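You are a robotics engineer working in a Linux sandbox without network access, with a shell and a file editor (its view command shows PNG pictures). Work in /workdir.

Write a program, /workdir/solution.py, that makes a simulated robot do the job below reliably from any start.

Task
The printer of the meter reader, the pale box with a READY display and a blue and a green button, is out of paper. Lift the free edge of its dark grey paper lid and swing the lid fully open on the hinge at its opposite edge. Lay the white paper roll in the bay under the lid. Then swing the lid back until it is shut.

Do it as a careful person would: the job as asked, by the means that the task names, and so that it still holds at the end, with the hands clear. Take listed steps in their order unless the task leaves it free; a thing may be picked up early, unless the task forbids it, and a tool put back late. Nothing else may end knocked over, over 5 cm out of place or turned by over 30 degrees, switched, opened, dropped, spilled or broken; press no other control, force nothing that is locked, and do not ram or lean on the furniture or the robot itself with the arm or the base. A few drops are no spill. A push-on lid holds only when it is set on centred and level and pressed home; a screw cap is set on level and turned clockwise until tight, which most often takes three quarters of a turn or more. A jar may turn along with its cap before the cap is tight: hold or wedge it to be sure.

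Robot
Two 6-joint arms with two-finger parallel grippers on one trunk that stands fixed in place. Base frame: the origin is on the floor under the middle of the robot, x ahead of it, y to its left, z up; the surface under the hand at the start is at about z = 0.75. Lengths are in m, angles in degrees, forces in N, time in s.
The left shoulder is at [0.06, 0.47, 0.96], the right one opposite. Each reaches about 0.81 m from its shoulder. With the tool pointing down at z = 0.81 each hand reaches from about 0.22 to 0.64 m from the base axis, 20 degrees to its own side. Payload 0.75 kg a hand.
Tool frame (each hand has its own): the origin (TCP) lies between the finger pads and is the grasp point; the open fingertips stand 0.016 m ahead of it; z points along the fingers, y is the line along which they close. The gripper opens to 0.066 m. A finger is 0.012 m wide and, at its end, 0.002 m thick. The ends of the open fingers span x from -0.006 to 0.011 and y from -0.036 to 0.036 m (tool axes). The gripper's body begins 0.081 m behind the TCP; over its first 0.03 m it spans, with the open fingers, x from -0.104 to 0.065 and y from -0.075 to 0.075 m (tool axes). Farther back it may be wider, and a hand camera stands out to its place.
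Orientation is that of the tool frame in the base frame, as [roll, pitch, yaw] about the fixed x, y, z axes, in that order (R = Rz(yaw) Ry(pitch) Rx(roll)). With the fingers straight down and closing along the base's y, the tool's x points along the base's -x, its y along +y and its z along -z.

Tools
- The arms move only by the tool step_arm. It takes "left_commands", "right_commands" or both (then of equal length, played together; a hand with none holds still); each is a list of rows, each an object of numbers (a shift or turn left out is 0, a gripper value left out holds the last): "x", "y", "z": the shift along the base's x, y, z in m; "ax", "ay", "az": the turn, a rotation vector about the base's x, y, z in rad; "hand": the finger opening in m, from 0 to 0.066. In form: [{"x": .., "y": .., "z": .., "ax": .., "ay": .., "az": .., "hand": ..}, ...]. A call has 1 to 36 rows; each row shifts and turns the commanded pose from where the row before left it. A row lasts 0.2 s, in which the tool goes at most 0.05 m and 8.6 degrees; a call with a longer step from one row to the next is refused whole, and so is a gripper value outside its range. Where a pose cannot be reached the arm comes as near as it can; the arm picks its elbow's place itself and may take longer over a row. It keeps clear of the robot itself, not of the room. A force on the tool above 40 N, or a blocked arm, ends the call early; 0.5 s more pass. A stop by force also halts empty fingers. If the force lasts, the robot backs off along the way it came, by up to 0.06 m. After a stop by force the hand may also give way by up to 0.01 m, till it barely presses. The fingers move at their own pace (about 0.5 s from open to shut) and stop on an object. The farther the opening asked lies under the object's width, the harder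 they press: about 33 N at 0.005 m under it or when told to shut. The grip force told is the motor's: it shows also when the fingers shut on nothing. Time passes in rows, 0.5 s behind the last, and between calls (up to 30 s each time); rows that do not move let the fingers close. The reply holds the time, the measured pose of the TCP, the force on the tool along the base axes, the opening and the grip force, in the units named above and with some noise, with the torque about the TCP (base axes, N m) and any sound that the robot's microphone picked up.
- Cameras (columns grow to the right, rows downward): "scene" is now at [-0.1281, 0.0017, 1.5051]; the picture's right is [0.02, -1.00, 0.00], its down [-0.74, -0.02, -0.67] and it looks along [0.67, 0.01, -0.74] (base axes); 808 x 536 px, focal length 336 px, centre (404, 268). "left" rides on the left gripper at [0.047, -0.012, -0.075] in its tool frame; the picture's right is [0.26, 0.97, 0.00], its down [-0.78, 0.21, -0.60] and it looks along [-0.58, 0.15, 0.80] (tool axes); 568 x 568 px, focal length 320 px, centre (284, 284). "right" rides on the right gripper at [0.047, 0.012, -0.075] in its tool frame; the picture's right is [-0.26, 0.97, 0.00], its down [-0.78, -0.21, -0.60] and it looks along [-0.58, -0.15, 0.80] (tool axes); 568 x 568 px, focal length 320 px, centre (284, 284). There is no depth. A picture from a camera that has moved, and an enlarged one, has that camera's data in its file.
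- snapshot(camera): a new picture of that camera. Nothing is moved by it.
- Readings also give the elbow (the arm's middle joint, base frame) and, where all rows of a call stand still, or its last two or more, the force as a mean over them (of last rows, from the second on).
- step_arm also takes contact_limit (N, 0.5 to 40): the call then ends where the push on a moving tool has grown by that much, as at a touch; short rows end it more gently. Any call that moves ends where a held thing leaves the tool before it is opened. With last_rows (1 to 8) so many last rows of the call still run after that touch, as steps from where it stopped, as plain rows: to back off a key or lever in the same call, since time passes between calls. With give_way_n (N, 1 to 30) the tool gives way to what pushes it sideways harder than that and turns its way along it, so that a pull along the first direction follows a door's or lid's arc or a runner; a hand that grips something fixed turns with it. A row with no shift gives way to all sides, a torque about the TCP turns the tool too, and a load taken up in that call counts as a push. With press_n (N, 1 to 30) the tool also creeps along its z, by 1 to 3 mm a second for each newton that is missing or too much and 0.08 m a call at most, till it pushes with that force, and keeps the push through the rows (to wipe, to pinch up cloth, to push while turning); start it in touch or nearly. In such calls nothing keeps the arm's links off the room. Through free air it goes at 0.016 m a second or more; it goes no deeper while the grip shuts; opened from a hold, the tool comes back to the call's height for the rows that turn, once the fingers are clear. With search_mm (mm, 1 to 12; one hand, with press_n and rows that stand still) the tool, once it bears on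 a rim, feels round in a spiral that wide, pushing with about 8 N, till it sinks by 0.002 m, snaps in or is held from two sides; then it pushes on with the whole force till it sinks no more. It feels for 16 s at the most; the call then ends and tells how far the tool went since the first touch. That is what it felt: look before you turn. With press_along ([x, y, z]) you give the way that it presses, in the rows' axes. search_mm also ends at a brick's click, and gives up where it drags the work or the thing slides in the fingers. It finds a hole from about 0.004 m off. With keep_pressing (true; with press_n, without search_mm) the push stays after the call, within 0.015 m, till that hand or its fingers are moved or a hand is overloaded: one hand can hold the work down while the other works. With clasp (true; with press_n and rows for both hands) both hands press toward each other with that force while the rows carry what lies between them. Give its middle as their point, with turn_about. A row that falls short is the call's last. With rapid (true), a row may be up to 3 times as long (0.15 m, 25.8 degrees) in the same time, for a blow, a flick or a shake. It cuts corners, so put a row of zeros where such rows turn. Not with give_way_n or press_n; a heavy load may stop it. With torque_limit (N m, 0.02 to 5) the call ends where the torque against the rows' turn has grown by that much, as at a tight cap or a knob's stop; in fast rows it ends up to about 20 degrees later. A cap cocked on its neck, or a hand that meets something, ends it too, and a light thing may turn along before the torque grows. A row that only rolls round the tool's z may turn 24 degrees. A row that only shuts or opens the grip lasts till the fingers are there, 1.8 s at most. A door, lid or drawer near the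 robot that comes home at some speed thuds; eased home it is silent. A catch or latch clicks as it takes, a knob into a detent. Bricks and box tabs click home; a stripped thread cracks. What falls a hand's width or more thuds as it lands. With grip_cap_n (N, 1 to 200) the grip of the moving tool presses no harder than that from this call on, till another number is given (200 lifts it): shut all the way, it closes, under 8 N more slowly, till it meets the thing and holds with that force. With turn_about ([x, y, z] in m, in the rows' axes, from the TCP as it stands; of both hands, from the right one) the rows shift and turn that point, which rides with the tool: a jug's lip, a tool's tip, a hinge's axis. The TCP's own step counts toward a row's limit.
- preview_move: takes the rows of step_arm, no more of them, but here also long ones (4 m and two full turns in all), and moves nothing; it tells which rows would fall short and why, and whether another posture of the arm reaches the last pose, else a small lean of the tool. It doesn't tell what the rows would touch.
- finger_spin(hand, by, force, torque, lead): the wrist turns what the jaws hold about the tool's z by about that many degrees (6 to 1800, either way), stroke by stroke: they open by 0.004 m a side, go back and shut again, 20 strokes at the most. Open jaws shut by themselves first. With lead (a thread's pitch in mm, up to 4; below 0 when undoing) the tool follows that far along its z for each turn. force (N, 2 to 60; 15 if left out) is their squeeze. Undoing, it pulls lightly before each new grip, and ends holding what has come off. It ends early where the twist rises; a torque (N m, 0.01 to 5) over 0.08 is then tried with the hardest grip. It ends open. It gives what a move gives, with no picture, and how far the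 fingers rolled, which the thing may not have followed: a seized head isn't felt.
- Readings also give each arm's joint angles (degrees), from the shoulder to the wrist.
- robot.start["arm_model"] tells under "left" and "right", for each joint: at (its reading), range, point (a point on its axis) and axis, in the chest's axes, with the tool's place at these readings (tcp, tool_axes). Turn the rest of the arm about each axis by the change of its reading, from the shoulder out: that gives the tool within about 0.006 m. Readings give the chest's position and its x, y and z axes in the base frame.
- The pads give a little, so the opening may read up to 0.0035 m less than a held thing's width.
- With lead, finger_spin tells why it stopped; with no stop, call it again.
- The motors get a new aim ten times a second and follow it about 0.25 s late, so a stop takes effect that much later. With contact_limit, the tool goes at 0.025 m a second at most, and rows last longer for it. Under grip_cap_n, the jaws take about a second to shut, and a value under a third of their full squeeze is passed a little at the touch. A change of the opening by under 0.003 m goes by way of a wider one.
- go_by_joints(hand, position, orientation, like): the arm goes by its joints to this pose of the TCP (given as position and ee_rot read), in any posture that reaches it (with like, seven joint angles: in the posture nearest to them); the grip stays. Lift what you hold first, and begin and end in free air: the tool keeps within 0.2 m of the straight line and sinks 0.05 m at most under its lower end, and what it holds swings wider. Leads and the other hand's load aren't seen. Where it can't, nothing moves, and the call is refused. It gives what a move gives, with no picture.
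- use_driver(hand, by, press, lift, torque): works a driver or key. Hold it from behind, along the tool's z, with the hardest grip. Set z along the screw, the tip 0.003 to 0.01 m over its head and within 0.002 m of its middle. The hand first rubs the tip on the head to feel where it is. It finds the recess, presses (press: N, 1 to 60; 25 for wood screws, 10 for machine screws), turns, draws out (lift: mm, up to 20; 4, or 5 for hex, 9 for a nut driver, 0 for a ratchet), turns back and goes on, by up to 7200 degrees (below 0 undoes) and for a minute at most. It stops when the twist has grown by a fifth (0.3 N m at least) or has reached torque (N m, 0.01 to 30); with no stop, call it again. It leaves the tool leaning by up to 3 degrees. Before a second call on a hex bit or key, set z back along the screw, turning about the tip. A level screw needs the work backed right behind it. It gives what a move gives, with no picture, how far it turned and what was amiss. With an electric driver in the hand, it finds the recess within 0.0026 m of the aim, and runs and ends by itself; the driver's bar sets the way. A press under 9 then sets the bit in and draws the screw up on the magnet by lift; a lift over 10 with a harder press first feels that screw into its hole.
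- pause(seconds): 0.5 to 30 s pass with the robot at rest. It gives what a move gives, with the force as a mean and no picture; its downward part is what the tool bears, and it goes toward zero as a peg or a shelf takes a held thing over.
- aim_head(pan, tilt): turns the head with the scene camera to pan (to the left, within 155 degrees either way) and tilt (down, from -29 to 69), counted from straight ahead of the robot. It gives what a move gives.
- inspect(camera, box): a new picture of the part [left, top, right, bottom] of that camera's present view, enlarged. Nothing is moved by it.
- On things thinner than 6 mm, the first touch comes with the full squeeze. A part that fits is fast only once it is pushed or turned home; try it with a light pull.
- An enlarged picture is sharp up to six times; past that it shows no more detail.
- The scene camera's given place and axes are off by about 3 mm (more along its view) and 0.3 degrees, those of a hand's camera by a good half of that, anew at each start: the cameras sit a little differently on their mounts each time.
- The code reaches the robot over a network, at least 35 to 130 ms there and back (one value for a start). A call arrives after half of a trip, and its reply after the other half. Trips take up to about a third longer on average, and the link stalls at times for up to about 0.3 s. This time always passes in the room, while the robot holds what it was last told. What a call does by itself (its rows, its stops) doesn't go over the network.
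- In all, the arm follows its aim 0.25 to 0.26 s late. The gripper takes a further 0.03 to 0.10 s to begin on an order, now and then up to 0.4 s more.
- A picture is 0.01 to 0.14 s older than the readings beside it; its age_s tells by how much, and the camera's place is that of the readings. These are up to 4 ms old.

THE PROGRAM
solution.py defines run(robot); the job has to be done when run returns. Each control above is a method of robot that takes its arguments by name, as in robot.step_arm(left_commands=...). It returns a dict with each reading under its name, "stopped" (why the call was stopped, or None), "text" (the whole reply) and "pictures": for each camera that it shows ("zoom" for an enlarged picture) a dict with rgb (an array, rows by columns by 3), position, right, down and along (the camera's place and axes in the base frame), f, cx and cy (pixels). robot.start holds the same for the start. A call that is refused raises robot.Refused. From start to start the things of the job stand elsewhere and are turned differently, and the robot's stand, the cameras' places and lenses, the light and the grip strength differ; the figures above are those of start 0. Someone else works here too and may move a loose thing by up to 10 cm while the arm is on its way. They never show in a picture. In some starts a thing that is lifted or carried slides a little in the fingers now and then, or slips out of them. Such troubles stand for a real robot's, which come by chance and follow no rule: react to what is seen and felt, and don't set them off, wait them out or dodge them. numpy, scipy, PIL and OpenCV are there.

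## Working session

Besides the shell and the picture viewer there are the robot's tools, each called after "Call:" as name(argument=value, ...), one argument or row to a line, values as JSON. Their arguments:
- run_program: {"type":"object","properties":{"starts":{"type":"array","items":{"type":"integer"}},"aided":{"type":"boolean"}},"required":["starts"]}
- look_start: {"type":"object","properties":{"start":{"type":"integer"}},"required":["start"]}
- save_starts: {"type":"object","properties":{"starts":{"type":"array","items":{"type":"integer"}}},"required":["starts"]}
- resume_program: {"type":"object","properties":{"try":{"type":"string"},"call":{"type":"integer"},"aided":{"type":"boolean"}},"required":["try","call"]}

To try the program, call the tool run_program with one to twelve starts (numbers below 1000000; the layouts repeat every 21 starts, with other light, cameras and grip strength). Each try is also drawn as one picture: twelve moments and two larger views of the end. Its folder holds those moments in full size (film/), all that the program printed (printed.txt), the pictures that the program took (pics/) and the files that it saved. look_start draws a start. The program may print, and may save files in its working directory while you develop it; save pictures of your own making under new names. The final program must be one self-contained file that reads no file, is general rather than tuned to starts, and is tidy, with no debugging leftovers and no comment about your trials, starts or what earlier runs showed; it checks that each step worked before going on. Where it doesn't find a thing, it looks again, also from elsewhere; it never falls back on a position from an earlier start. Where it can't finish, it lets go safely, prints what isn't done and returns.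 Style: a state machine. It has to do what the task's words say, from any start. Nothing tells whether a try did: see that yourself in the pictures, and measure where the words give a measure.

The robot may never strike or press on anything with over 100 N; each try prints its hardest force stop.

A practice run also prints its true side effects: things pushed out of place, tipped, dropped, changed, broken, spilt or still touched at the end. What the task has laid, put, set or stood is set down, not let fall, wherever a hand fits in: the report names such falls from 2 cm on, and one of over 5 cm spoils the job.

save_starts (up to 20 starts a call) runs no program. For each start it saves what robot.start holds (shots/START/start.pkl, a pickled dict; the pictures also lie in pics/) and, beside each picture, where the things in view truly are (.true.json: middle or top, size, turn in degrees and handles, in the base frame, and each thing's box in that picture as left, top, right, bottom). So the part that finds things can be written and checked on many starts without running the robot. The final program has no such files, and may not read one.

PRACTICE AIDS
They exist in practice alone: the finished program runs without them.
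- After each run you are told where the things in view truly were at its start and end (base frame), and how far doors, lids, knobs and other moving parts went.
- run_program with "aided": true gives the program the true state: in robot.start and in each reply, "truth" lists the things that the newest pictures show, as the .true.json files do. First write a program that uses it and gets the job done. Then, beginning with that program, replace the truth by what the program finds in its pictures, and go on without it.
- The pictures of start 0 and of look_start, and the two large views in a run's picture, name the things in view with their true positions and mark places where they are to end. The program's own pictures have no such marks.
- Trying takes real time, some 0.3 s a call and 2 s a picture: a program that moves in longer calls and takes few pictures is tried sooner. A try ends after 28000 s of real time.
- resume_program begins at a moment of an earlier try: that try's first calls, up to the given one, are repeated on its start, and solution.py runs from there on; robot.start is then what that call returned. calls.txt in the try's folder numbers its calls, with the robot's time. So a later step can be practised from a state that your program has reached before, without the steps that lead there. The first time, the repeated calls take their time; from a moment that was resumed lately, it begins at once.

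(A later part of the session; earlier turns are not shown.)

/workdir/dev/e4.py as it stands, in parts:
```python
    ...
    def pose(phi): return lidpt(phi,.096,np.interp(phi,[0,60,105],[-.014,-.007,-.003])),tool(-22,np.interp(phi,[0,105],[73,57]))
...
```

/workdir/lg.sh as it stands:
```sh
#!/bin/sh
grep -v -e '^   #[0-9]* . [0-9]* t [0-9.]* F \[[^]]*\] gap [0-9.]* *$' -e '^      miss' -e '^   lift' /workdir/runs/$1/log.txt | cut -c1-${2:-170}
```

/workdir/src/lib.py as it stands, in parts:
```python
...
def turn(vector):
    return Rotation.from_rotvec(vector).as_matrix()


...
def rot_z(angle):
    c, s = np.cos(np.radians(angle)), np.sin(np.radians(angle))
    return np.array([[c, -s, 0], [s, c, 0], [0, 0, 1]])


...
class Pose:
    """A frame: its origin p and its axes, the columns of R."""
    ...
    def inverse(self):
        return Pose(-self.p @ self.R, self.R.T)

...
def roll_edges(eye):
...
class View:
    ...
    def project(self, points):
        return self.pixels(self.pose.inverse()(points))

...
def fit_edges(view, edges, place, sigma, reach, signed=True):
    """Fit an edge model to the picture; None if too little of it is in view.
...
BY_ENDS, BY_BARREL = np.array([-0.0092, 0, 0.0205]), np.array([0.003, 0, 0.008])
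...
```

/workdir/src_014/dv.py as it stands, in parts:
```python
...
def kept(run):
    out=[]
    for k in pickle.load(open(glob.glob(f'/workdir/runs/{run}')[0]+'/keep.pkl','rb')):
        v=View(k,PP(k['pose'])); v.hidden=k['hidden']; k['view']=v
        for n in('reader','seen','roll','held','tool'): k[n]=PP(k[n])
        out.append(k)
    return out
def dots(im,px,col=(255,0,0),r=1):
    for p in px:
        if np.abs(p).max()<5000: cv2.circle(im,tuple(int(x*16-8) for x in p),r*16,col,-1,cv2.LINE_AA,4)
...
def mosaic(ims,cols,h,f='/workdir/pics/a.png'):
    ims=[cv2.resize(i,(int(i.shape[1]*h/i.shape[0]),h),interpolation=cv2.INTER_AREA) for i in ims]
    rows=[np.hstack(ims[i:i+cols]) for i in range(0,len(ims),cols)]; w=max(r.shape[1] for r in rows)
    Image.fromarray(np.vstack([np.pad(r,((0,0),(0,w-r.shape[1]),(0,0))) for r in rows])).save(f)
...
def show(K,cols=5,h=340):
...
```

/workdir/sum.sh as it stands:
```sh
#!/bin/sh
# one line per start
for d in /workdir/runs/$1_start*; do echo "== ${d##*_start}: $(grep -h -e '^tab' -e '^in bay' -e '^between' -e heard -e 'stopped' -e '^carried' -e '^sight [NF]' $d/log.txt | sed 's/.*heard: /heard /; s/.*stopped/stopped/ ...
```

Call:
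run_program(
  starts=[2,3,4,5,6,7,8,9],
  aided=true,
)

```text
start 2: the program ran to its end; ended at 132 s after 56 calls; force stops 0; side effects: paper roll was dropped, not set down; printer paper roll was let fall 6 cm into its place; picture: runs/018_start2/film.png
truly, at the start (base frame, m): paper lid middle [0.62, 0.065, 0.835], turned to -0.0 degrees (shut 0.0, open 105.0); printer paper roll middle [0.23, -0.046, 0.771], turned 77.0 degrees; bench scale tare button middle [0.504, -0.15, 0.769], slid to -0.0 (shut 0.0, open 0.002); ultrasonic water meter middle [0.538, -0.307, 0.803], turned -90.0 degrees; bench scale middle [0.59, -0.095, 0.759], turned -90.0 degrees; read button middle [0.529, 0.19, 0.788], slid to -0.0 (shut 0.0, open 0.004); print button middle [0.529, 0.14, 0.788], slid to -0.0 (shut 0.0, open 0.004); ultrasonic water meter middle [0.66, -0.307, 0.803], turned -90.0 degrees; meter reader middle [0.588, 0.18, 0.791], turned -90.0 degrees; tester clamp lever middle [0.55, 0.439, 0.846], turned to 0.0 degrees (shut 0.0, open 90.0)
truly, at the end (base frame, m): paper lid middle [0.62, 0.065, 0.835], turned to -0.0 degrees (shut 0.0, open 105.0); printer paper roll middle [0.623, 0.068, 0.801], turned -90.0 degrees; paper roll bay top [0.623, 0.065, 0.78], turned -90.0 degrees; tester clamp lever middle [0.55, 0.439, 0.846], turned to 0.0 degrees (shut 0.0, open 90.0); spare meter lid middle [0.603, -0.495, 0.865], turned to -0.0 degrees (shut 0.0, open 265.0); tester clamp ram middle [0.55, 0.536, 0.807], slid to 0.0 (shut 0.0, open 0.017); ultrasonic water meter middle [0.538, -0.307, 0.803], turned -90.0 degrees; dial water meter middle [0.599, -0.495, 0.808], turned -90.0 degrees; large check weight middle [0.53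, -0.65, 0.788], turned -90.0 degrees; hand pump lever middle [0.715, 0.523, 0.982], turned to -0.0 degrees (shut 0.0, open 35.0)
truly, parts that move: paper lid turns from 0 (shut) to 105 (open) degrees: -0 at the start, -0 to 105 on the way, -0 at the end; bench scale tare button slides from 0 (shut) to 2 (open) mm: -0 at the start, -0 to -0 on the way, -0 at the end; read button slides from 0 (shut) to 4 (open) mm: -0 at the start, -0 to -0 on the way, -0 at the end; print button slides from 0 (shut) to 4 (open) mm: -0 at the start, -0 to -0 on the way, -0 at the end; tester clamp lever turns from 0 (shut) to 90 (open) degrees: 0 at the start, 0 to 0 on the way, 0 at the end; tester clamp ram slides from 0 (shut) to 17 (open) mm: 0 at the start, 0 to 0 on the way, 0 at the end; hand pump lever turns from 0 (shut) to 35 (open) degrees: -0 at the start, -0 to -0 on the way, -0 at the end; spare meter lid turns from 0 (shut) to 265 (open) degrees: -0 at the start, -0 to -0 on the way, -0 at the end
scenario 2 dropover
lay_roll was interrupted: the roll didn't get to its place
The roll lies in the bay and the lid is shut.
{}

start 3: the program ran to its end; ended at 182 s after 90 calls; force stops 0; side effects: none; picture: runs/018_start3/film.png
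truly, at the start (base frame, m): paper lid middle [0.62, 0.065, 0.835], turned to -0.0 degrees (shut 0.0, open 105.0); printer paper roll middle [0.274, -0.048, 0.771], turned 141.0 degrees; bench scale tare button middle [0.504, -0.15, 0.769], slid to -0.0 (shut 0.0, open 0.002); read button middle [0.529, 0.19, 0.788], slid to -0.0 (shut 0.0, open 0.004); print button middle [0.529, 0.14, 0.788], slid to -0.0 (shut 0.0, open 0.004); ultrasonic water meter middle [0.538, -0.307, 0.803], turned -90.0 degrees; bench scale middle [0.59, -0.095, 0.759], turned -90.0 degrees; meter reader middle [0.588, 0.18, 0.791], turned -90.0 degrees; tester clamp lever middle [0.55, 0.44, 0.846], turned to 0.0 degrees (shut 0.0, open 90.0)
truly, at the end (base frame, m): paper lid middle [0.62, 0.065, 0.835], turned to -0.0 degrees (shut 0.0, open 105.0); printer paper roll middle [0.623, 0.065, 0.801], turned -90.0 degrees; paper roll bay top [0.623, 0.065, 0.78], turned -90.0 degrees; tester clamp lever middle [0.55, 0.44, 0.846], turned to 0.0 degrees (shut 0.0, open 90.0); spare meter lid middle [0.603, -0.495, 0.865], turned to -0.0 degrees (shut 0.0, open 265.0); tester clamp ram middle [0.55, 0.536, 0.807], slid to 0.0 (shut 0.0, open 0.017); ultrasonic water meter middle [0.538, -0.307, 0.803], turned -90.0 degrees; dial water meter middle [0.599, -0.495, 0.808], turned -90.0 degrees; large check weight middle [0.53, -0.65, 0.788], turned -90.0 degrees; hand pump lever middle [0.715, 0.523, 0.982], turned to -0.0 degrees (shut 0.0, open 35.0)
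truly, parts that move: paper lid turns from 0 (shut) to 105 (open) degrees: -0 at the start, -0 to 105 on the way, -0 at the end; bench scale tare button slides from 0 (shut) to 2 (open) mm: -0 at the start, -0 to -0 on the way, -0 at the end; read button slides from 0 (shut) to 4 (open) mm: -0 at the start, -0 to -0 on the way, -0 at the end; print button slides from 0 (shut) to 4 (open) mm: -0 at the start, -0 to -0 on the way, -0 at the end; tester clamp lever turns from 0 (shut) to 90 (open) degrees: 0 at the start, 0 to 0 on the way, 0 at the end; tester clamp ram slides from 0 (shut) to 17 (open) mm: 0 at the start, 0 to 0 on the way, 0 at the end; tester rubber blanking pad slides from 0 (shut) to 3 (open) mm: 0 at the start, 0 to 0 on the way, 0 at the end; hand pump lever turns from 0 (shut) to 35 (open) degrees: -0 at the start, -0 to -0 on the way, -0 at the end
scenario 3 dropbefore
lay_roll was interrupted: the roll didn't get to its place
The roll lies in the bay and the lid is shut.
{'find_roll': 2, 'approach_roll': 2, 'pick_roll': 2, 'lay_roll': 2, 'check_bay': 2}

start 4: the program ran to its end; ended at 138 s after 84 calls; force stops 0; side effects: paper roll is still touched; picture: runs/018_start4/film.png
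truly, at the start (base frame, m): paper lid middle [0.62, 0.065, 0.835], turned to -0.0 degrees (shut 0.0, open 105.0); printer paper roll middle [0.325, 0.08, 0.771], turned -162.0 degrees; read button middle [0.529, 0.19, 0.788], slid to -0.0 (shut 0.0, open 0.004); print button middle [0.529, 0.14, 0.788], slid to -0.0 (shut 0.0, open 0.004); bench scale tare button middle [0.504, -0.15, 0.769], slid to -0.0 (shut 0.0, open 0.002); tester clamp lever middle [0.55, 0.44, 0.846], turned to 0.0 degrees (shut 0.0, open 90.0); meter reader middle [0.588, 0.18, 0.791], turned -90.0 degrees
truly, at the end (base frame, m): paper lid middle [0.683, 0.065, 0.883], turned to 105.0 degrees (shut 0.0, open 105.0); printer paper roll middle [0.195, 0.053, 0.77], turned 90.0 degrees; paper roll bay top [0.623, 0.065, 0.78], turned -90.0 degrees; tester clamp lever middle [0.55, 0.44, 0.846], turned to 0.0 degrees (shut 0.0, open 90.0); spare meter lid middle [0.603, -0.495, 0.865], turned to -0.0 degrees (shut 0.0, open 265.0); tester clamp ram middle [0.55, 0.536, 0.807], slid to 0.0 (shut 0.0, open 0.017); ultrasonic water meter middle [0.538, -0.307, 0.803], turned -90.0 degrees; dial water meter middle [0.599, -0.495, 0.808], turned -90.0 degrees; large check weight middle [0.53, -0.65, 0.788], turned -90.0 degrees; hand pump lever middle [0.715, 0.523, 0.982], turned to -0.0 degrees (shut 0.0, open 35.0)
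truly, parts that move: paper lid turns from 0 (shut) to 105 (open) degrees: -0 at the start, -0 to 105 on the way, 105 at the end; read button slides from 0 (shut) to 4 (open) mm: -0 at the start, -0 to -0 on the way, -0 at the end; print button slides from 0 (shut) to 4 (open) mm: -0 at the start, -0 to -0 on the way, -0 at the end; bench scale tare button slides from 0 (shut) to 2 (open) mm: -0 at the start, -0 to -0 on the way, -0 at the end; tester clamp lever turns from 0 (shut) to 90 (open) degrees: 0 at the start, 0 to 0 on the way, 0 at the end; tester clamp ram slides from 0 (shut) to 17 (open) mm: 0 at the start, 0 to 0 on the way, 0 at the end; hand pump lever turns from 0 (shut) to 35 (open) degrees: -0 at the start, -0 to -0 on the way, -0 at the end; spare meter lid turns from 0 (shut) to 265 (open) degrees: -0 at the start, -0 to -0 on the way, -0 at the end
scenario 4 dropmid
lay_roll was interrupted: the roll didn't get to its place
Giving up: search_table didn't work.
Not done: laying the roll in the bay, shutting the lid.
{}

start 5: the program ran to its end; ended at 166 s after 70 calls; force stops 0; side effects: none; picture: runs/018_start5/film.png
truly, at the start (base frame, m): paper lid middle [0.62, 0.065, 0.835], turned to -0.0 degrees (shut 0.0, open 105.0); printer paper roll middle [0.27, 0.005, 0.771], turned 169.0 degrees; read button middle [0.529, 0.19, 0.788], slid to -0.0 (shut 0.0, open 0.004); print button middle [0.529, 0.14, 0.788], slid to -0.0 (shut 0.0, open 0.004); bench scale tare button middle [0.504, -0.15, 0.769], slid to -0.0 (shut 0.0, open 0.002); meter reader middle [0.588, 0.18, 0.791], turned -90.0 degrees; tester clamp lever middle [0.55, 0.439, 0.846], turned to 0.0 degrees (shut 0.0, open 90.0); ultrasonic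 water meter middle [0.538, -0.307, 0.803], turned -90.0 degrees
truly, at the end (base frame, m): paper lid middle [0.62, 0.065, 0.835], turned to -0.0 degrees (shut 0.0, open 105.0); printer paper roll middle [0.626, 0.067, 0.801], turned -90.0 degrees; paper roll bay top [0.623, 0.065, 0.78], turned -90.0 degrees; tester clamp lever middle [0.55, 0.439, 0.846], turned to 0.0 degrees (shut 0.0, open 90.0); spare meter lid middle [0.603, -0.495, 0.865], turned to -0.0 degrees (shut 0.0, open 265.0); tester clamp ram middle [0.55, 0.536, 0.807], slid to 0.0 (shut 0.0, open 0.017); ultrasonic water meter middle [0.538, -0.307, 0.803], turned -90.0 degrees; dial water meter middle [0.599, -0.495, 0.808], turned -90.0 degrees; large check weight middle [0.53, -0.65, 0.788], turned -90.0 degrees; hand pump lever middle [0.715, 0.523, 0.982], turned to -0.0 degrees (shut 0.0, open 35.0)
truly, parts that move: paper lid turns from 0 (shut) to 105 (open) degrees: -0 at the start, -0 to 105 on the way, -0 at the end; read button slides from 0 (shut) to 4 (open) mm: -0 at the start, -0 to -0 on the way, -0 at the end; print button slides from 0 (shut) to 4 (open) mm: -0 at the start, -0 to -0 on the way, -0 at the end; bench scale tare button slides from 0 (shut) to 2 (open) mm: -0 at the start, -0 to -0 on the way, -0 at the end; tester clamp lever turns from 0 (shut) to 90 (open) degrees: 0 at the start, 0 to 0 on the way, 0 at the end; tester clamp ram slides from 0 (shut) to 17 (open) mm: 0 at the start, 0 to 0 on the way, 0 at the end; hand pump lever turns from 0 (shut) to 35 (open) degrees: -0 at the start, -0 to -0 on the way, -0 at the end; spare meter lid turns from 0 (shut) to 265 (open) degrees: -0 at the start, -0 to -0 on the way, -0 at the end
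scenario 5 barrel
The roll lies in the bay and the lid is shut.
{'approach_roll': 2, 'pick_roll': 2}

start 6: the program ran to its end; ended at 88 s after 41 calls; force stops 0; side effects: none; picture: runs/018_start6/film.png
truly, at the start (base frame, m): paper lid middle [0.62, 0.115, 0.835], turned to -0.0 degrees (shut 0.0, open 105.0); printer paper roll middle [0.257, -0.002, 0.771], turned -86.0 degrees; paper roll bay top [0.623, 0.115, 0.78], turned -90.0 degrees; print button middle [0.529, 0.19, 0.788], slid to -0.0 (shut 0.0, open 0.004); read button middle [0.529, 0.24, 0.788], slid to -0.0 (shut 0.0, open 0.004); bench scale tare button middle [0.504, -0.1, 0.769], slid to -0.0 (shut 0.0, open 0.002); ultrasonic water meter middle [0.538, -0.257, 0.803], turned -90.0 degrees; meter reader middle [0.588, 0.23, 0.791], turned -90.0 degrees; bench scale middle [0.59, -0.045, 0.759], turned -90.0 degrees
truly, at the end (base frame, m): paper lid middle [0.683, 0.115, 0.883], turned to 105.0 degrees (shut 0.0, open 105.0); printer paper roll middle [0.344, 0.166, 0.771], turned 90.0 degrees; paper roll bay top [0.623, 0.115, 0.78], turned -90.0 degrees; tester clamp lever middle [0.55, 0.49, 0.846], turned to 0.0 degrees (shut 0.0, open 90.0); spare meter lid middle [0.603, -0.445, 0.865], turned to -0.0 degrees (shut 0.0, open 265.0); tester clamp ram middle [0.55, 0.586, 0.807], slid to 0.0 (shut 0.0, open 0.017); large check weight middle [0.53, -0.6, 0.788], turned -90.0 degrees; dial water meter middle [0.599, -0.445, 0.808], turned -90.0 degrees; ultrasonic water meter middle [0.538, -0.257, 0.803], turned -90.0 degrees; hand pump lever middle [0.715, 0.573, 0.982], turned to -0.0 degrees (shut 0.0, open 35.0); small check weight middle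 [0.53, -0.675, 0.782], turned -90.0 degrees; read button middle [0.529, 0.24, 0.788], slid to -0.0 (shut 0.0, open 0.004)
truly, parts that move: paper lid turns from 0 (shut) to 105 (open) degrees: -0 at the start, -0 to 105 on the way, 105 at the end; print button slides from 0 (shut) to 4 (open) mm: -0 at the start, -0 to -0 on the way, -0 at the end; read button slides from 0 (shut) to 4 (open) mm: -0 at the start, -0 to -0 on the way, -0 at the end; bench scale tare button slides from 0 (shut) to 2 (open) mm: -0 at the start, -0 to -0 on the way, -0 at the end; tester clamp lever turns from 0 (shut) to 90 (open) degrees: 0 at the start, 0 to 0 on the way, 0 at the end; tester clamp ram slides from 0 (shut) to 17 (open) mm: 0 at the start, 0 to 0 on the way, 0 at the end; hand pump lever turns from 0 (shut) to 35 (open) degrees: -0 at the start, -0 to -0 on the way, -0 at the end; spare meter lid turns from 0 (shut) to 265 (open) degrees: -0 at the start, -0 to -0 on the way, -0 at the end
scenario 6 giveup
Giving up: lay_roll didn't work.
Not done: laying the roll in the bay, shutting the lid.
{}

start 7: the program ran to its end; ended at 147 s after 64 calls; force stops 0; side effects: none; picture: runs/018_start7/film.png
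truly, at the start (base frame, m): paper lid middle [0.62, 0.065, 0.835], turned to -0.0 degrees (shut 0.0, open 105.0); printer paper roll middle [0.263, 0.11, 0.771], turned 151.0 degrees; read button middle [0.529, 0.19, 0.788], slid to -0.0 (shut 0.0, open 0.004); print button middle [0.529, 0.14, 0.788], slid to -0.0 (shut 0.0, open 0.004); tester clamp lever middle [0.55, 0.439, 0.846], turned to 0.0 degrees (shut 0.0, open 90.0); meter reader middle [0.588, 0.18, 0.791], turned -90.0 degrees; bench scale tare button middle [0.504, -0.15, 0.769], slid to -0.0 (shut 0.0, open 0.002); tester clamp ram middle [0.55, 0.536, 0.807], slid to 0.0 (shut 0.0, open 0.017); hand pump lever middle [0.715, 0.523, 0.982], turned to -0.0 degrees (shut 0.0, open 35.0); bench scale middle [0.59, -0.095, 0.759], turned -90.0 degrees
truly, at the end (base frame, m): paper lid middle [0.62, 0.065, 0.835], turned to -0.0 degrees (shut 0.0, open 105.0); printer paper roll middle [0.626, 0.063, 0.801], turned -90.0 degrees; paper roll bay top [0.623, 0.065, 0.78], turned -90.0 degrees; tester clamp lever middle [0.55, 0.439, 0.846], turned to 0.0 degrees (shut 0.0, open 90.0); spare meter lid middle [0.603, -0.495, 0.865], turned to -0.0 degrees (shut 0.0, open 265.0); tester clamp ram middle [0.55, 0.536, 0.807], slid to 0.0 (shut 0.0, open 0.017); ultrasonic water meter middle [0.538, -0.307, 0.803], turned -90.0 degrees; dial water meter middle [0.599, -0.495, 0.808], turned -90.0 degrees; large check weight middle [0.53, -0.65, 0.788], turned -90.0 degrees; hand pump lever middle [0.715, 0.523, 0.982], turned to -0.0 degrees (shut 0.0, open 35.0)
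truly, parts that move: paper lid turns from 0 (shut) to 105 (open) degrees: -0 at the start, -0 to 105 on the way, -0 at the end; read button slides from 0 (shut) to 4 (open) mm: -0 at the start, -0 to -0 on the way, -0 at the end; print button slides from 0 (shut) to 4 (open) mm: -0 at the start, -0 to -0 on the way, -0 at the end; tester clamp lever turns from 0 (shut) to 90 (open) degrees: 0 at the start, 0 to 0 on the way, 0 at the end; bench scale tare button slides from 0 (shut) to 2 (open) mm: -0 at the start, -0 to -0 on the way, -0 at the end; tester clamp ram slides from 0 (shut) to 17 (open) mm: 0 at the start, 0 to 0 on the way, 0 at the end; hand pump lever turns from 0 (shut) to 35 (open) degrees: -0 at the start, -0 to -0 on the way, -0 at the end; spare meter lid turns from 0 (shut) to 265 (open) degrees: -0 at the start, -0 to -0 on the way, -0 at the end
scenario 7 search
lay_roll was interrupted: the roll didn't get to its place
The roll lies in the bay and the lid is shut.
{'lay_roll': 2}

start 8: the program ran to its end; ended at 163 s after 66 calls; force stops 0; side effects: none; picture: runs/018_start8/film.png
truly, at the start (base frame, m): paper lid middle [0.62, 0.065, 0.835], turned to -0.0 degrees (shut 0.0, open 105.0); printer paper roll middle [0.431, 0.05, 0.771], turned -3.0 degrees; bench scale tare button middle [0.504, -0.15, 0.769], slid to -0.0 (shut 0.0, open 0.002); ultrasonic water meter middle [0.538, -0.307, 0.803], turned -90.0 degrees; read button middle [0.529, 0.19, 0.788], slid to -0.0 (shut 0.0, open 0.004); print button middle [0.529, 0.14, 0.788], slid to -0.0 (shut 0.0, open 0.004); bench scale middle [0.59, -0.095, 0.759], turned -90.0 degrees; meter reader middle [0.588, 0.18, 0.791], turned -90.0 degrees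; tester clamp lever middle [0.55, 0.44, 0.846], turned to 0.0 degrees (shut 0.0, open 90.0); ultrasonic water meter middle [0.66, -0.307, 0.803], turned -90.0 degrees
truly, at the end (base frame, m): paper lid middle [0.621, 0.065, 0.835], turned to -0.0 degrees (shut 0.0, open 105.0); printer paper roll middle [0.627, 0.064, 0.801], turned 90.0 degrees; paper roll bay top [0.623, 0.065, 0.78], turned -90.0 degrees; tester clamp lever middle [0.55, 0.44, 0.846], turned to 0.0 degrees (shut 0.0, open 90.0); spare meter lid middle [0.603, -0.495, 0.865], turned to -0.0 degrees (shut 0.0, open 265.0); tester clamp ram middle [0.55, 0.536, 0.807], slid to 0.0 (shut 0.0, open 0.017); ultrasonic water meter middle [0.538, -0.307, 0.803], turned -90.0 degrees; dial water meter middle [0.599, -0.495, 0.808], turned -90.0 degrees; large check weight middle [0.53, -0.65, 0.788], turned -90.0 degrees; hand pump lever middle [0.715, 0.523, 0.982], turned to -0.0 degrees (shut 0.0, open 35.0)
truly, parts that move: paper lid turns from 0 (shut) to 105 (open) degrees: -0 at the start, -0 to 105 on the way, -0 at the end; bench scale tare button slides from 0 (shut) to 2 (open) mm: -0 at the start, -0 to -0 on the way, -0 at the end; read button slides from 0 (shut) to 4 (open) mm: -0 at the start, -0 to -0 on the way, -0 at the end; print button slides from 0 (shut) to 4 (open) mm: -0 at the start, -0 to -0 on the way, -0 at the end; tester clamp lever turns from 0 (shut) to 90 (open) degrees: 0 at the start, 0 to 0 on the way, 0 at the end; tester clamp ram slides from 0 (shut) to 17 (open) mm: 0 at the start, 0 to 0 on the way, 0 at the end; hand pump lever turns from 0 (shut) to 35 (open) degrees: -0 at the start, -0 to -0 on the way, -0 at the end; spare meter lid turns from 0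 (shut) to 265 (open) degrees: -0 at the start, -0 to -0 on the way, -0 at the end
scenario 8 openretry
The roll lies in the bay and the lid is shut.
{'open_lid': 2}

start 9: the program ran to its end; ended at 197 s after 85 calls; force stops 0; side effects: none; picture: runs/018_start9/film.png
truly, at the start (base frame, m): paper lid middle [0.62, 0.065, 0.835], turned to -0.0 degrees (shut 0.0, open 105.0); printer paper roll middle [0.358, 0.041, 0.771], turned -130.0 degrees; bench scale tare button middle [0.504, -0.15, 0.769], slid to -0.0 (shut 0.0, open 0.002); print button middle [0.529, 0.14, 0.788], slid to -0.0 (shut 0.0, open 0.004); read button middle [0.529, 0.19, 0.788], slid to -0.0 (shut 0.0, open 0.004); ultrasonic water meter middle [0.538, -0.307, 0.803], turned -90.0 degrees; bench scale middle [0.59, -0.095, 0.759], turned -90.0 degrees; meter reader middle [0.588, 0.18, 0.791], turned -90.0 degrees; tester clamp lever middle [0.55, 0.44, 0.846], turned to 0.0 degrees (shut 0.0, open 90.0); ultrasonic water meter middle [0.66, -0.307, 0.803], turned -90.0 degrees
truly, at the end (base frame, m): paper lid middle [0.621, 0.064, 0.835], turned to -0.0 degrees (shut 0.0, open 105.0); printer paper roll middle [0.623, 0.061, 0.801], turned 90.0 degrees; paper roll bay top [0.624, 0.064, 0.78], turned -90.0 degrees; tester clamp lever middle [0.55, 0.44, 0.846], turned to 0.0 degrees (shut 0.0, open 90.0); spare meter lid middle [0.603, -0.495, 0.865], turned to -0.0 degrees (shut 0.0, open 265.0); tester clamp ram middle [0.55, 0.536, 0.807], slid to 0.0 (shut 0.0, open 0.017); ultrasonic water meter middle [0.538, -0.307, 0.803], turned -90.0 degrees; dial water meter middle [0.599, -0.495, 0.808], turned -90.0 degrees; large check weight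 middle [0.53, -0.65, 0.788], turned -90.0 degrees; hand pump lever middle [0.715, 0.523, 0.982], turned to -0.0 degrees (shut 0.0, open 35.0)
truly, parts that move: paper lid turns from 0 (shut) to 105 (open) degrees: -0 at the start, -0 to 105 on the way, -0 at the end; bench scale tare button slides from 0 (shut) to 2 (open) mm: -0 at the start, -0 to -0 on the way, -0 at the end; print button slides from 0 (shut) to 4 (open) mm: -0 at the start, -0 to -0 on the way, -0 at the end; read button slides from 0 (shut) to 4 (open) mm: -0 at the start, -0 to -0 on the way, -0 at the end; tester clamp lever turns from 0 (shut) to 90 (open) degrees: 0 at the start, 0 to 0 on the way, 0 at the end; tester clamp ram slides from 0 (shut) to 17 (open) mm: 0 at the start, 0 to 0 on the way, 0 at the end; hand pump lever turns from 0 (shut) to 35 (open) degrees: -0 at the start, -0 to -0 on the way, -0 at the end; spare meter lid turns from 0 (shut) to 265 (open) degrees: -0 at the start, -0 to -0 on the way, -0 at the end
scenario 9 shutretry
pick_roll was interrupted: stopped in row 4 (left hand): the held thing left the tool; the commanded pose is now the measured one
The roll lies in the bay and the lid is shut.
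{'find_roll': 2, 'approach_roll': 2, 'pick_roll': 2, 'shut_lid': 2}
```

```bash
cd /workdir; sh lg.sh 018_start4 170 | sed -n '/STATE lay_roll/,$p'; echo ======; sed -n '/STATE lay_roll/,/STATE shut_lid/p' runs/018_start7/log.txt | cut -c1-170; sh sum.sh 018
```

```text
STATE lay_roll
   TRUE printer paper roll [0.467, 0.097, 0.828] 89.0 47
   readerfit (133, 1.0)
sight True [634.27  64.48 781.37] -0.1
   TRUE printer paper roll [0.538, 0.066, 0.867] 89.0 45
   TRUE printer paper roll [0.581, 0.067, 0.866] 89.0 45
   TRUE printer paper roll [0.581, 0.066, 0.853] 89.0 45
   TRUE printer paper roll [0.58, 0.056, 0.853] 88.0 45
DROPPED
STATE recover
STATE check_bay
   cand [(0.2, [0.614, 0.069, 0.81], np.True_), (0.17, [0.642, 0.068, 0.802], np.False_)]
found None
between (array([-8.74,  1.2 , 10.17]), array([ 0.03,  1.  , -0.06])) 0.066
STATE move_roll
   TRUE printer paper roll [0.195, 0.053, 0.77] 90.0 71
between None 0.0
STATE approach_roll
   cand [(0.77, [0.204, 0.055, 0.772], np.False_), (0.42, [0.209, 0.17, 0.772], np.False_)]
found (array([205.74,  53.16, 770.31]), array([ 0.,  1., -0.]))
STATE approach_roll
   cand [(0.4, [0.236, 0.163, 0.772], np.False_), (0.38, [0.206, 0.053, 0.772], np.False_)]
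found None
STATE find_roll
   cand [(0.39, [0.515, -0.04, 0.772], np.False_), (0.36, [0.53, -0.155, 0.772], np.False_)]
found None
   cand [(0.36, [0.52, 0.195, 0.81], np.True_), (0.33, [0.525, 0.28, 0.802], np.False_)]
found None
   cand [(0.31, [0.185, -0.09, 0.772], np.False_), (0.3, [0.175, -0.32, 0.772], np.False_)]
found None
   cand [(0.5, [0.595, 0.125, 0.802], np.False_), (0.46, [0.52, 0.04, 0.802], np.False_)]
found None
   cand [(0.31, [0.515, 0.215, 0.802], np.False_), (0.27, [0.51, 0.31, 0.772], np.False_)]
found None
   cand [(0.49, [0.595, -0.38, 0.772], np.False_), (0.45, [0.575, -0.375, 0.772], np.False_)]
found None
STATE search_table
   cand [(0.65, [0.21, 0.055, 0.772], np.False_), (0.33, [0.21, 0.13, 0.78], np.True_)]
found (array([206.99,  54.61, 770.56]), array([0.01, 1.  , 0.  ]))
STATE approach_roll
   cand [(0.46, [0.212, 0.055, 0.772], np.False_), (0.42, [0.232, -0.075, 0.78], np.True_)]
found None
STATE find_roll
   cand [(0.38, [0.515, -0.04, 0.772], np.False_), (0.37, [0.53, -0.155, 0.772], np.False_)]
found None
   cand [(0.37, [0.52, 0.195, 0.81], np.True_), (0.33, [0.525, 0.28, 0.802], np.False_)]
found None
   cand [(0.31, [0.185, -0.09, 0.772], np.False_), (0.3, [0.19, -0.24, 0.772], np.False_)]
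found None
   cand [(0.54, [0.59, 0.125, 0.802], np.False_), (0.47, [0.52, 0.04, 0.802], np.False_)]
found None
   cand [(0.31, [0.515, 0.215, 0.802], np.False_), (0.29, [0.51, 0.305, 0.772], np.False_)]
found None
   cand [(0.49, [0.595, -0.38, 0.772], np.False_), (0.47, [0.62, -0.295, 0.772], np.False_)]
found None
STATE search_table
   cand [(0.68, [0.21, 0.055, 0.772], np.False_), (0.32, [0.235, 0.0, 0.772], np.False_)]
found (array([206.57,  54.53, 770.77]), array([0., 1., 0.]))
STATE approach_roll
   cand [(0.43, [0.212, 0.055, 0.772], np.False_), (0.41, [0.232, 0.205, 0.772], np.False_)]
found None
STATE find_roll
   cand [(0.38, [0.515, -0.04, 0.772], np.False_), (0.36, [0.53, -0.155, 0.772], np.False_)]
found None
   cand [(0.36, [0.52, 0.195, 0.81], np.True_), (0.33, [0.525, 0.28, 0.802], np.False_)]
found None
   cand [(0.31, [0.185, -0.09, 0.772], np.False_), (0.3, [0.175, -0.32, 0.772], np.False_)]
found None
   cand [(0.52, [0.595, 0.125, 0.802], np.False_), (0.48, [0.52, 0.04, 0.802], np.False_)]
found None
   cand [(0.31, [0.515, 0.215, 0.802], np.False_), (0.28, [0.51, 0.305, 0.772], np.False_)]
found None
   cand [(0.49, [0.595, -0.38, 0.772], np.False_), (0.45, [0.62, -0.295, 0.772], np.False_)]
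found None
STATE search_table
STATE finish
======
STATE lay_roll
   TRUE printer paper roll [0.465, 0.096, 0.847] -86.0 47
   #34 l 36 t 75.5 F [-6.2, 13.2, 4.4] gap 0.057  
   TRUE printer paper roll [0.468, 0.095, 0.829] -90.0 48
   #35 l 2 t 76.4 F [-6.1, 13.6, 4.5] gap 0.057  
      miss [ 0.78 -0.5  -1.31] a [-60, 36, 99, 87, 46, 59] tip [-151.75   29.95   60.95]
   readerfit (129, 1.0)
sight True [622.14  58.73 782.06] -0.086
   TRUE printer paper roll [0.539, 0.064, 0.869] -90.0 46
   #37 l 6 t 78.4 F [-11.9, 14.6, 3.7] gap 0.057  
      miss [-0.24  0.32  0.08] a [-54, 42, 77, 70, 45, 83] tip [-80.4    0.29 101.21]
   TRUE printer paper roll [0.624, 0.065, 0.869] -90.0 46
   #38 l 10 t 80.9 F [-17.4, 19.0, 2.8] gap 0.057  
      miss [-1.05  0.6   0.08] a [-47, 53, 55, 60, 44, 102] tip [  3.77   0.55 101.18]
carried [ 0.82  0.13 89.08]
between (array([-8.58,  0.33, 20.11]), array([0., 1., 0.])) 0.057
   TRUE printer paper roll [0.622, 0.067, 0.834] -90.0 45
   #40 l 6 t 83.0 F [-16.0, 17.2, 4.6] gap 0.057  
      miss [-2.4   2.25 -7.58] a [-47, 56, 55, 62, 43, 99] tip [ 2.44  2.22 65.69]
STATE recover
   TRUE printer paper roll [0.612, 0.066, 0.882] -90.0 44
   #41 l 7 t 84.9 F [12.7, -13.8, -8.8] gap 0.057  
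      miss [-1.34 -1.08 -5.42] a [-48, 51, 56, 58, 46, 105] tip [ -7.16   1.04 115.9 ]
STATE lay_roll
   TRUE printer paper roll [0.466, 0.095, 0.826] -90.0 48
   #42 l 15 t 88.5 F [0.6, -2.3, 4.3] gap 0.057  
      miss [-1.83  0.89 -0.8 ] a [-60, 36, 99, 86, 46, 58] tip [-154.13   31.16   61.23]
   readerfit (127, 1.0)
sight True [621.95  59.17 781.89] -0.062
   TRUE printer paper roll [0.538, 0.065, 0.865] -90.0 46
   #44 l 7 t 90.7 F [-11.0, 14.3, 3.6] gap 0.057  
      miss [-1.27  1.06 -1.83] a [-54, 42, 78, 71, 45, 83] tip [-81.21   1.11  99.12]
   TRUE printer paper roll [0.623, 0.065, 0.865] -90.0 46
   #45 l 10 t 93.3 F [-17.2, 18.9, 2.7] gap 0.057  
      miss [-1.18 -0.13 -1.03] a [-47, 53, 55, 60, 44, 101] tip [ 3.85 -0.15 99.87]
carried [ 0.72 -0.53 87.98]
between (array([-10.78,   0.33,  21.67]), array([ 0.01,  1.  , -0.  ])) 0.057
   TRUE printer paper roll [0.622, 0.065, 0.835] -90.0 45
   #47 l 6 t 95.2 F [-5.0, 3.7, 5.0] gap 0.057  
      miss [-1.97  0.64 -3.81] a [-47, 56, 55, 63, 43, 98] tip [ 2.91  0.57 69.6 ]
carried [-0.29  0.34 55.04]
   TRUE printer paper roll [0.626, 0.063, 0.819] -90.0 46
   #48 l 6 t 96.9 F [-12.8, 11.4, 5.8] gap 0.057  
      miss [ 1.21 -1.67  2.31] a [-47, 58, 55, 66, 41, 94] tip [ 6.26 -1.74 53.98]
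carried [ 3.32 -2.14 39.37]
   TRUE printer paper roll [0.626, 0.063, 0.801] -90.0 46
   #49 l 1 t 97.9 F [-13.5, 14.1, 6.6] gap 0.061  
   #50 l 6 t 99.7 F [-0.6, 0.8, -7.9] gap 0.061  
      miss [-0.15  1.45  0.18] a [-47, 53, 55, 60, 44, 102] tip [  4.85   1.37 103.88]
STATE check_bay
   cand [(0.82, [0.622, 0.055, 0.803], np.False_), (0.29, [0.614, 0.075, 0.803], np.False_)]
found (array([624.32,  56.79, 802.85]), array([ 0.  ,  1.  , -0.01]))
in bay True [ 2.37 -2.38 20.96] [ 0.    1.   -0.01]
STATE shut_lid
== 2: tab 105.4;c [-392.0 -109.0 15.8 ];b[-9.7 , 0.2, 19.4];in bay True [ 0.1 1.5 19.7];tab -0.2;
== 3: tab 103.8;c [-350.1 -113.5 18.4];b[-8.6, 0.4, 18.6];between None 0.0;between None 0.0;c [-83.6 -4.5 46.6];b[-9.9, 0.5, 19.1];c [ 0.6 -1.0 86.7];b[-9.8, 0.5, 19.0];c [ 1.6 0.4 60.0];c [ 2.2 -0.1 38.4];in bay True [-0.7 -0.1 20.1];heard thud'];tab 0.2;
== 4: tab 106.4;c [-297.1 15.7 15.9];b[-11.3, 0.6, 17.9];b[-8.7, 1.2 , 10.1];between None 0.0;
== 5: tab 101.4;c [-355.3 -58.9 15.4];b[4.2, 0.4, 6.7];b[4.2, 0.4, 6.7];c [-280.9 51.8 17.2];b[-7.1, 0.4 , 19.2];c [ 0.8 2.3 87.4];b[-7.2 , 0.3, 19.2];c [ 1.8 1.1 60.8];c [ 3.2 0.5 42.8];in bay True [ 2.2 1.4 20.0];tab -0.4;
== 6: tab 103.2;c [-367.2 -118.1 19.2];b[-9.2, 0.3, 19.0];b[-9.4, 0.3, 19.1];
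== 7: tab 104.8;c [-360.2 45.0 19.7];b[-8.6, 0.4, 20.4 ];c [ 0.8 0.1 89.0];b[-8.5, 0.3, 20.1];c [ 0.7 -0.5 87.9];b[-10.7, 0.3, 21.6];c [-0.2 0.3 55.0];c [ 3.3 -2.1 39.3];in bay True [ 2.3 -2.3 20.9];tab -0.2;
== 8: tab 41.2;tab 103.0;c [-193.9 -11.3 16.3];b[-10.4, 0.6, 20.5];c [ 2.1 1.1 87.0];b[-10.4, 0.6, 20.4];c [ 0.9 0.5 55.9];c [ 2.5 -0.0 36.6];in bay True [ 4.4 -0.9 20.3];heard thud'];tab -0.4;
== 9: tab 103.8;stopped in row 4 (left hand): the held thing left the tool; the commanded pose is now the ;c [-265.9 -21.9 16.4];between None 0.0;c [ 1.8 -0.1 86.9];b[-9.5, 0.5, 19.5];c [ 1.6 -1.0 57.0];c [ 1.3 -1.7 40.7];in bay True [-0.7 -2.6 21.3 ];tab None;tab None;heard thud'];tab -0.4;
```

```bash
cd /workdir/src; python3 - <<'E'
from dv import *
K=kept('018_start4')
K=[k for k in K if k['n']>=38]
print([(k['name'],k['n']) for k in K])
show([k for k in K if k['rgb'].shape[0]==568 and k['rgb'].shape[1]==568][:10],5,340)
E
sed -n '/DROPPED/,/STATE find_roll/p' ../runs/018_start4/log.txt | cut -c1-150
```

```text
[('search', 43), ('roll', 44), ('roll', 47), ('search', 52), ('roll', 54), ('search', 56), ('search', 57), ('search', 58), ('search', 59), ('search', 60), ('search', 61), ('search', 63), ('roll', 65), ('search', 67), ('search', 68), ('search', 69), ('search', 70), ('search', 71), ('search', 72), ('search', 74), ('roll', 76), ('search', 78), ('search', 79), ('search', 80), ('search', 81), ('search', 82), ('search', 83)]
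DROPPED
   #39 l 7 t 77.5 F [-21.2, 21.3, 2.8] gap 0.0  
      miss [-0.24  1.37 -0.67] a [-45, 55, 51, 55, 47, 100] tip [  8.09   1.28 101.43]
STATE recover
   #40 l 7 t 79.5 F [-0.5, 3.1, -8.5] gap 0.0  
      miss [ 0.54  0.22 -0.66] a [-45, 50, 51, 51, 51, 106] tip [  0.31   1.45 156.36]
   #41 l 1 t 80.6 F [6.3, -4.1, -6.9] gap 0.066  
STATE check_bay
   #42 l 3 t 81.8 F [4.3, -5.6, 5.7] gap 0.066  
      miss [ 2.65  2.75 -1.32] a [-45, 55, 51, 56, 47, 100] tip [  7.79   2.78 100.25]
   cand [(0.2, [0.614, 0.069, 0.81], np.True_), (0.17, [0.642, 0.068, 0.802], np.False_)]
found None
between (array([-8.74,  1.2 , 10.17]), array([ 0.03,  1.  , -0.06])) 0.066
   #45 l 1 t 83.4 F [-10.7, 10.3, 2.8] gap 0.0  
STATE move_roll
   TRUE printer paper roll [0.195, 0.053, 0.77] 90.0 71
   #46 l 20 t 88.2 F [3.0, -3.4, 5.4] gap 0.0  
      miss [-1.07  2.4  -0.05] a [-49, 33, 91, -2, 60, 128] tip [-269.32   53.65   16.81]
between None 0.0
   #48 l 7 t 90.4 F [1.6, -1.1, 6.2] gap 0.0  
      miss [ 0.22  0.64 -0.34] a [-49, 37, 91, -2, 56, 128] tip [-268.04   51.86  -13.45]
   #49 l 1 t 91.5 F [5.6, -3.7, 3.8] gap 0.066  
   #50 l 8 t 93.7 F [-2.6, 1.3, -9.5] gap 0.066  
      miss [-0.5   1.63 -2.4 ] a [-49, 28, 88, -2, 68, 128] tip [-268.76   52.85   74.47]
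STATE approach_roll
   #51 l 3 t 95.0 F [12.7, -15.0, -1.3] gap 0.066  
      miss [ 0.74  0.58 -1.  ] a [-54, 22, 95, 8, 61, 117] tip [-283.76   50.27   85.1 ]
   cand [(0.77, [0.204, 0.055, 0.772], np.False_), (0.42, [0.209, 0.17, 0.772], np.False_)]
found (array([205.74,  53.16, 770.31]), array([ 0.,  1., -0.]))
STATE approach_roll
   #53 l 6 t 97.4 F [4.6, -16.3, -5.4] gap 0.066  
      miss [ 0.91  2.56 -1.94] a [-76, 21, 98, 9, 63, 96] tip [-431.96   -9.47   82.15]
   cand [(0.4, [0.236, 0.163, 0.772], np.False_), (0.38, [0.206, 0.053, 0.772], np.False_)]
found None
STATE find_roll
```

View /workdir/pics/a.png

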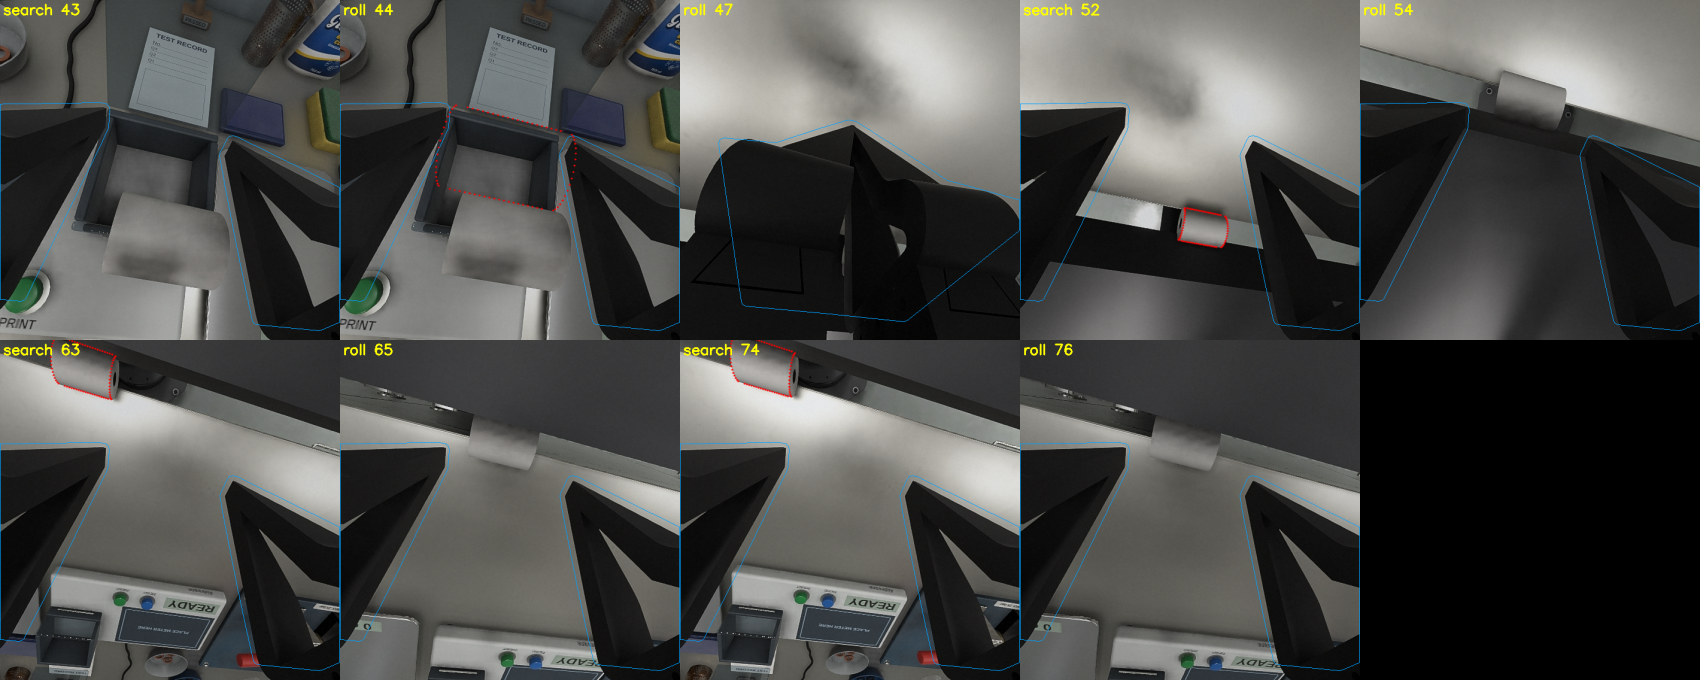

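```bash
cd /workdir/src; cat > t10.py <<'E'
from dv import *
import dv
K=kept('018_start4')
ims=[]
for k in K:
    if k['n'] in(54,65,76,44):
        v=k['view']; to=v.pose.inverse()
        g=k['roll'] or k['tool']@Pose(BY_ENDS,rot_z(90))
        sigma=np.array([0.003, 0.003, 0.004, 0.01, 0.05])
        for sc in (1,.3):
            guess=g
            for scale in (sc,.5):
                reach = 4 + 2.5 * scale * max(sigma[:2]) * v.f / to(guess.p)[2]
                fit=fit_edges(v, roll_edges(guess.inverse()(v.pose.p)),lambda x: to @ guess @ Pose(x[:3], turn(np.r_[0, x[3:]])),scale*sigma,reach,signed=False)
                guess=v.pose@fit.pose
            print(k['n'],sc,fit.count,round(fit.share,2),(guess.p-g.p)*1e3)
        im=v.rgb.copy(); px=v.project(guess(roll_edges(guess.inverse()(v.pose.p))[:,:3])); dots(im,px)
        c=np.clip(px.mean(0).astype(int),130,438); ims.append(im[c[1]-130:c[1]+130,c[0]-130:c[0]+130])
mosaic(ims,4,400)
E
python3 t10.py
```

```text
44 1 39 0.66 [-8.56 -1.08  5.2 ]
44 0.3 20 0.33 [-5.28  3.91  0.6 ]
54 1 48 0.63 [-0.53 -0.33 -0.43]
54 0.3 48 0.63 [-0.53 -0.36 -0.46]
65 1 44 0.58 [-0.56 -0.59 -0.85]
65 0.3 44 0.58 [-0.56 -0.59 -0.85]
76 1 42 0.55 [-0.09 -0.27 -0.61]
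76 0.3 42 0.55 [-0.09 -0.28 -0.59]
```

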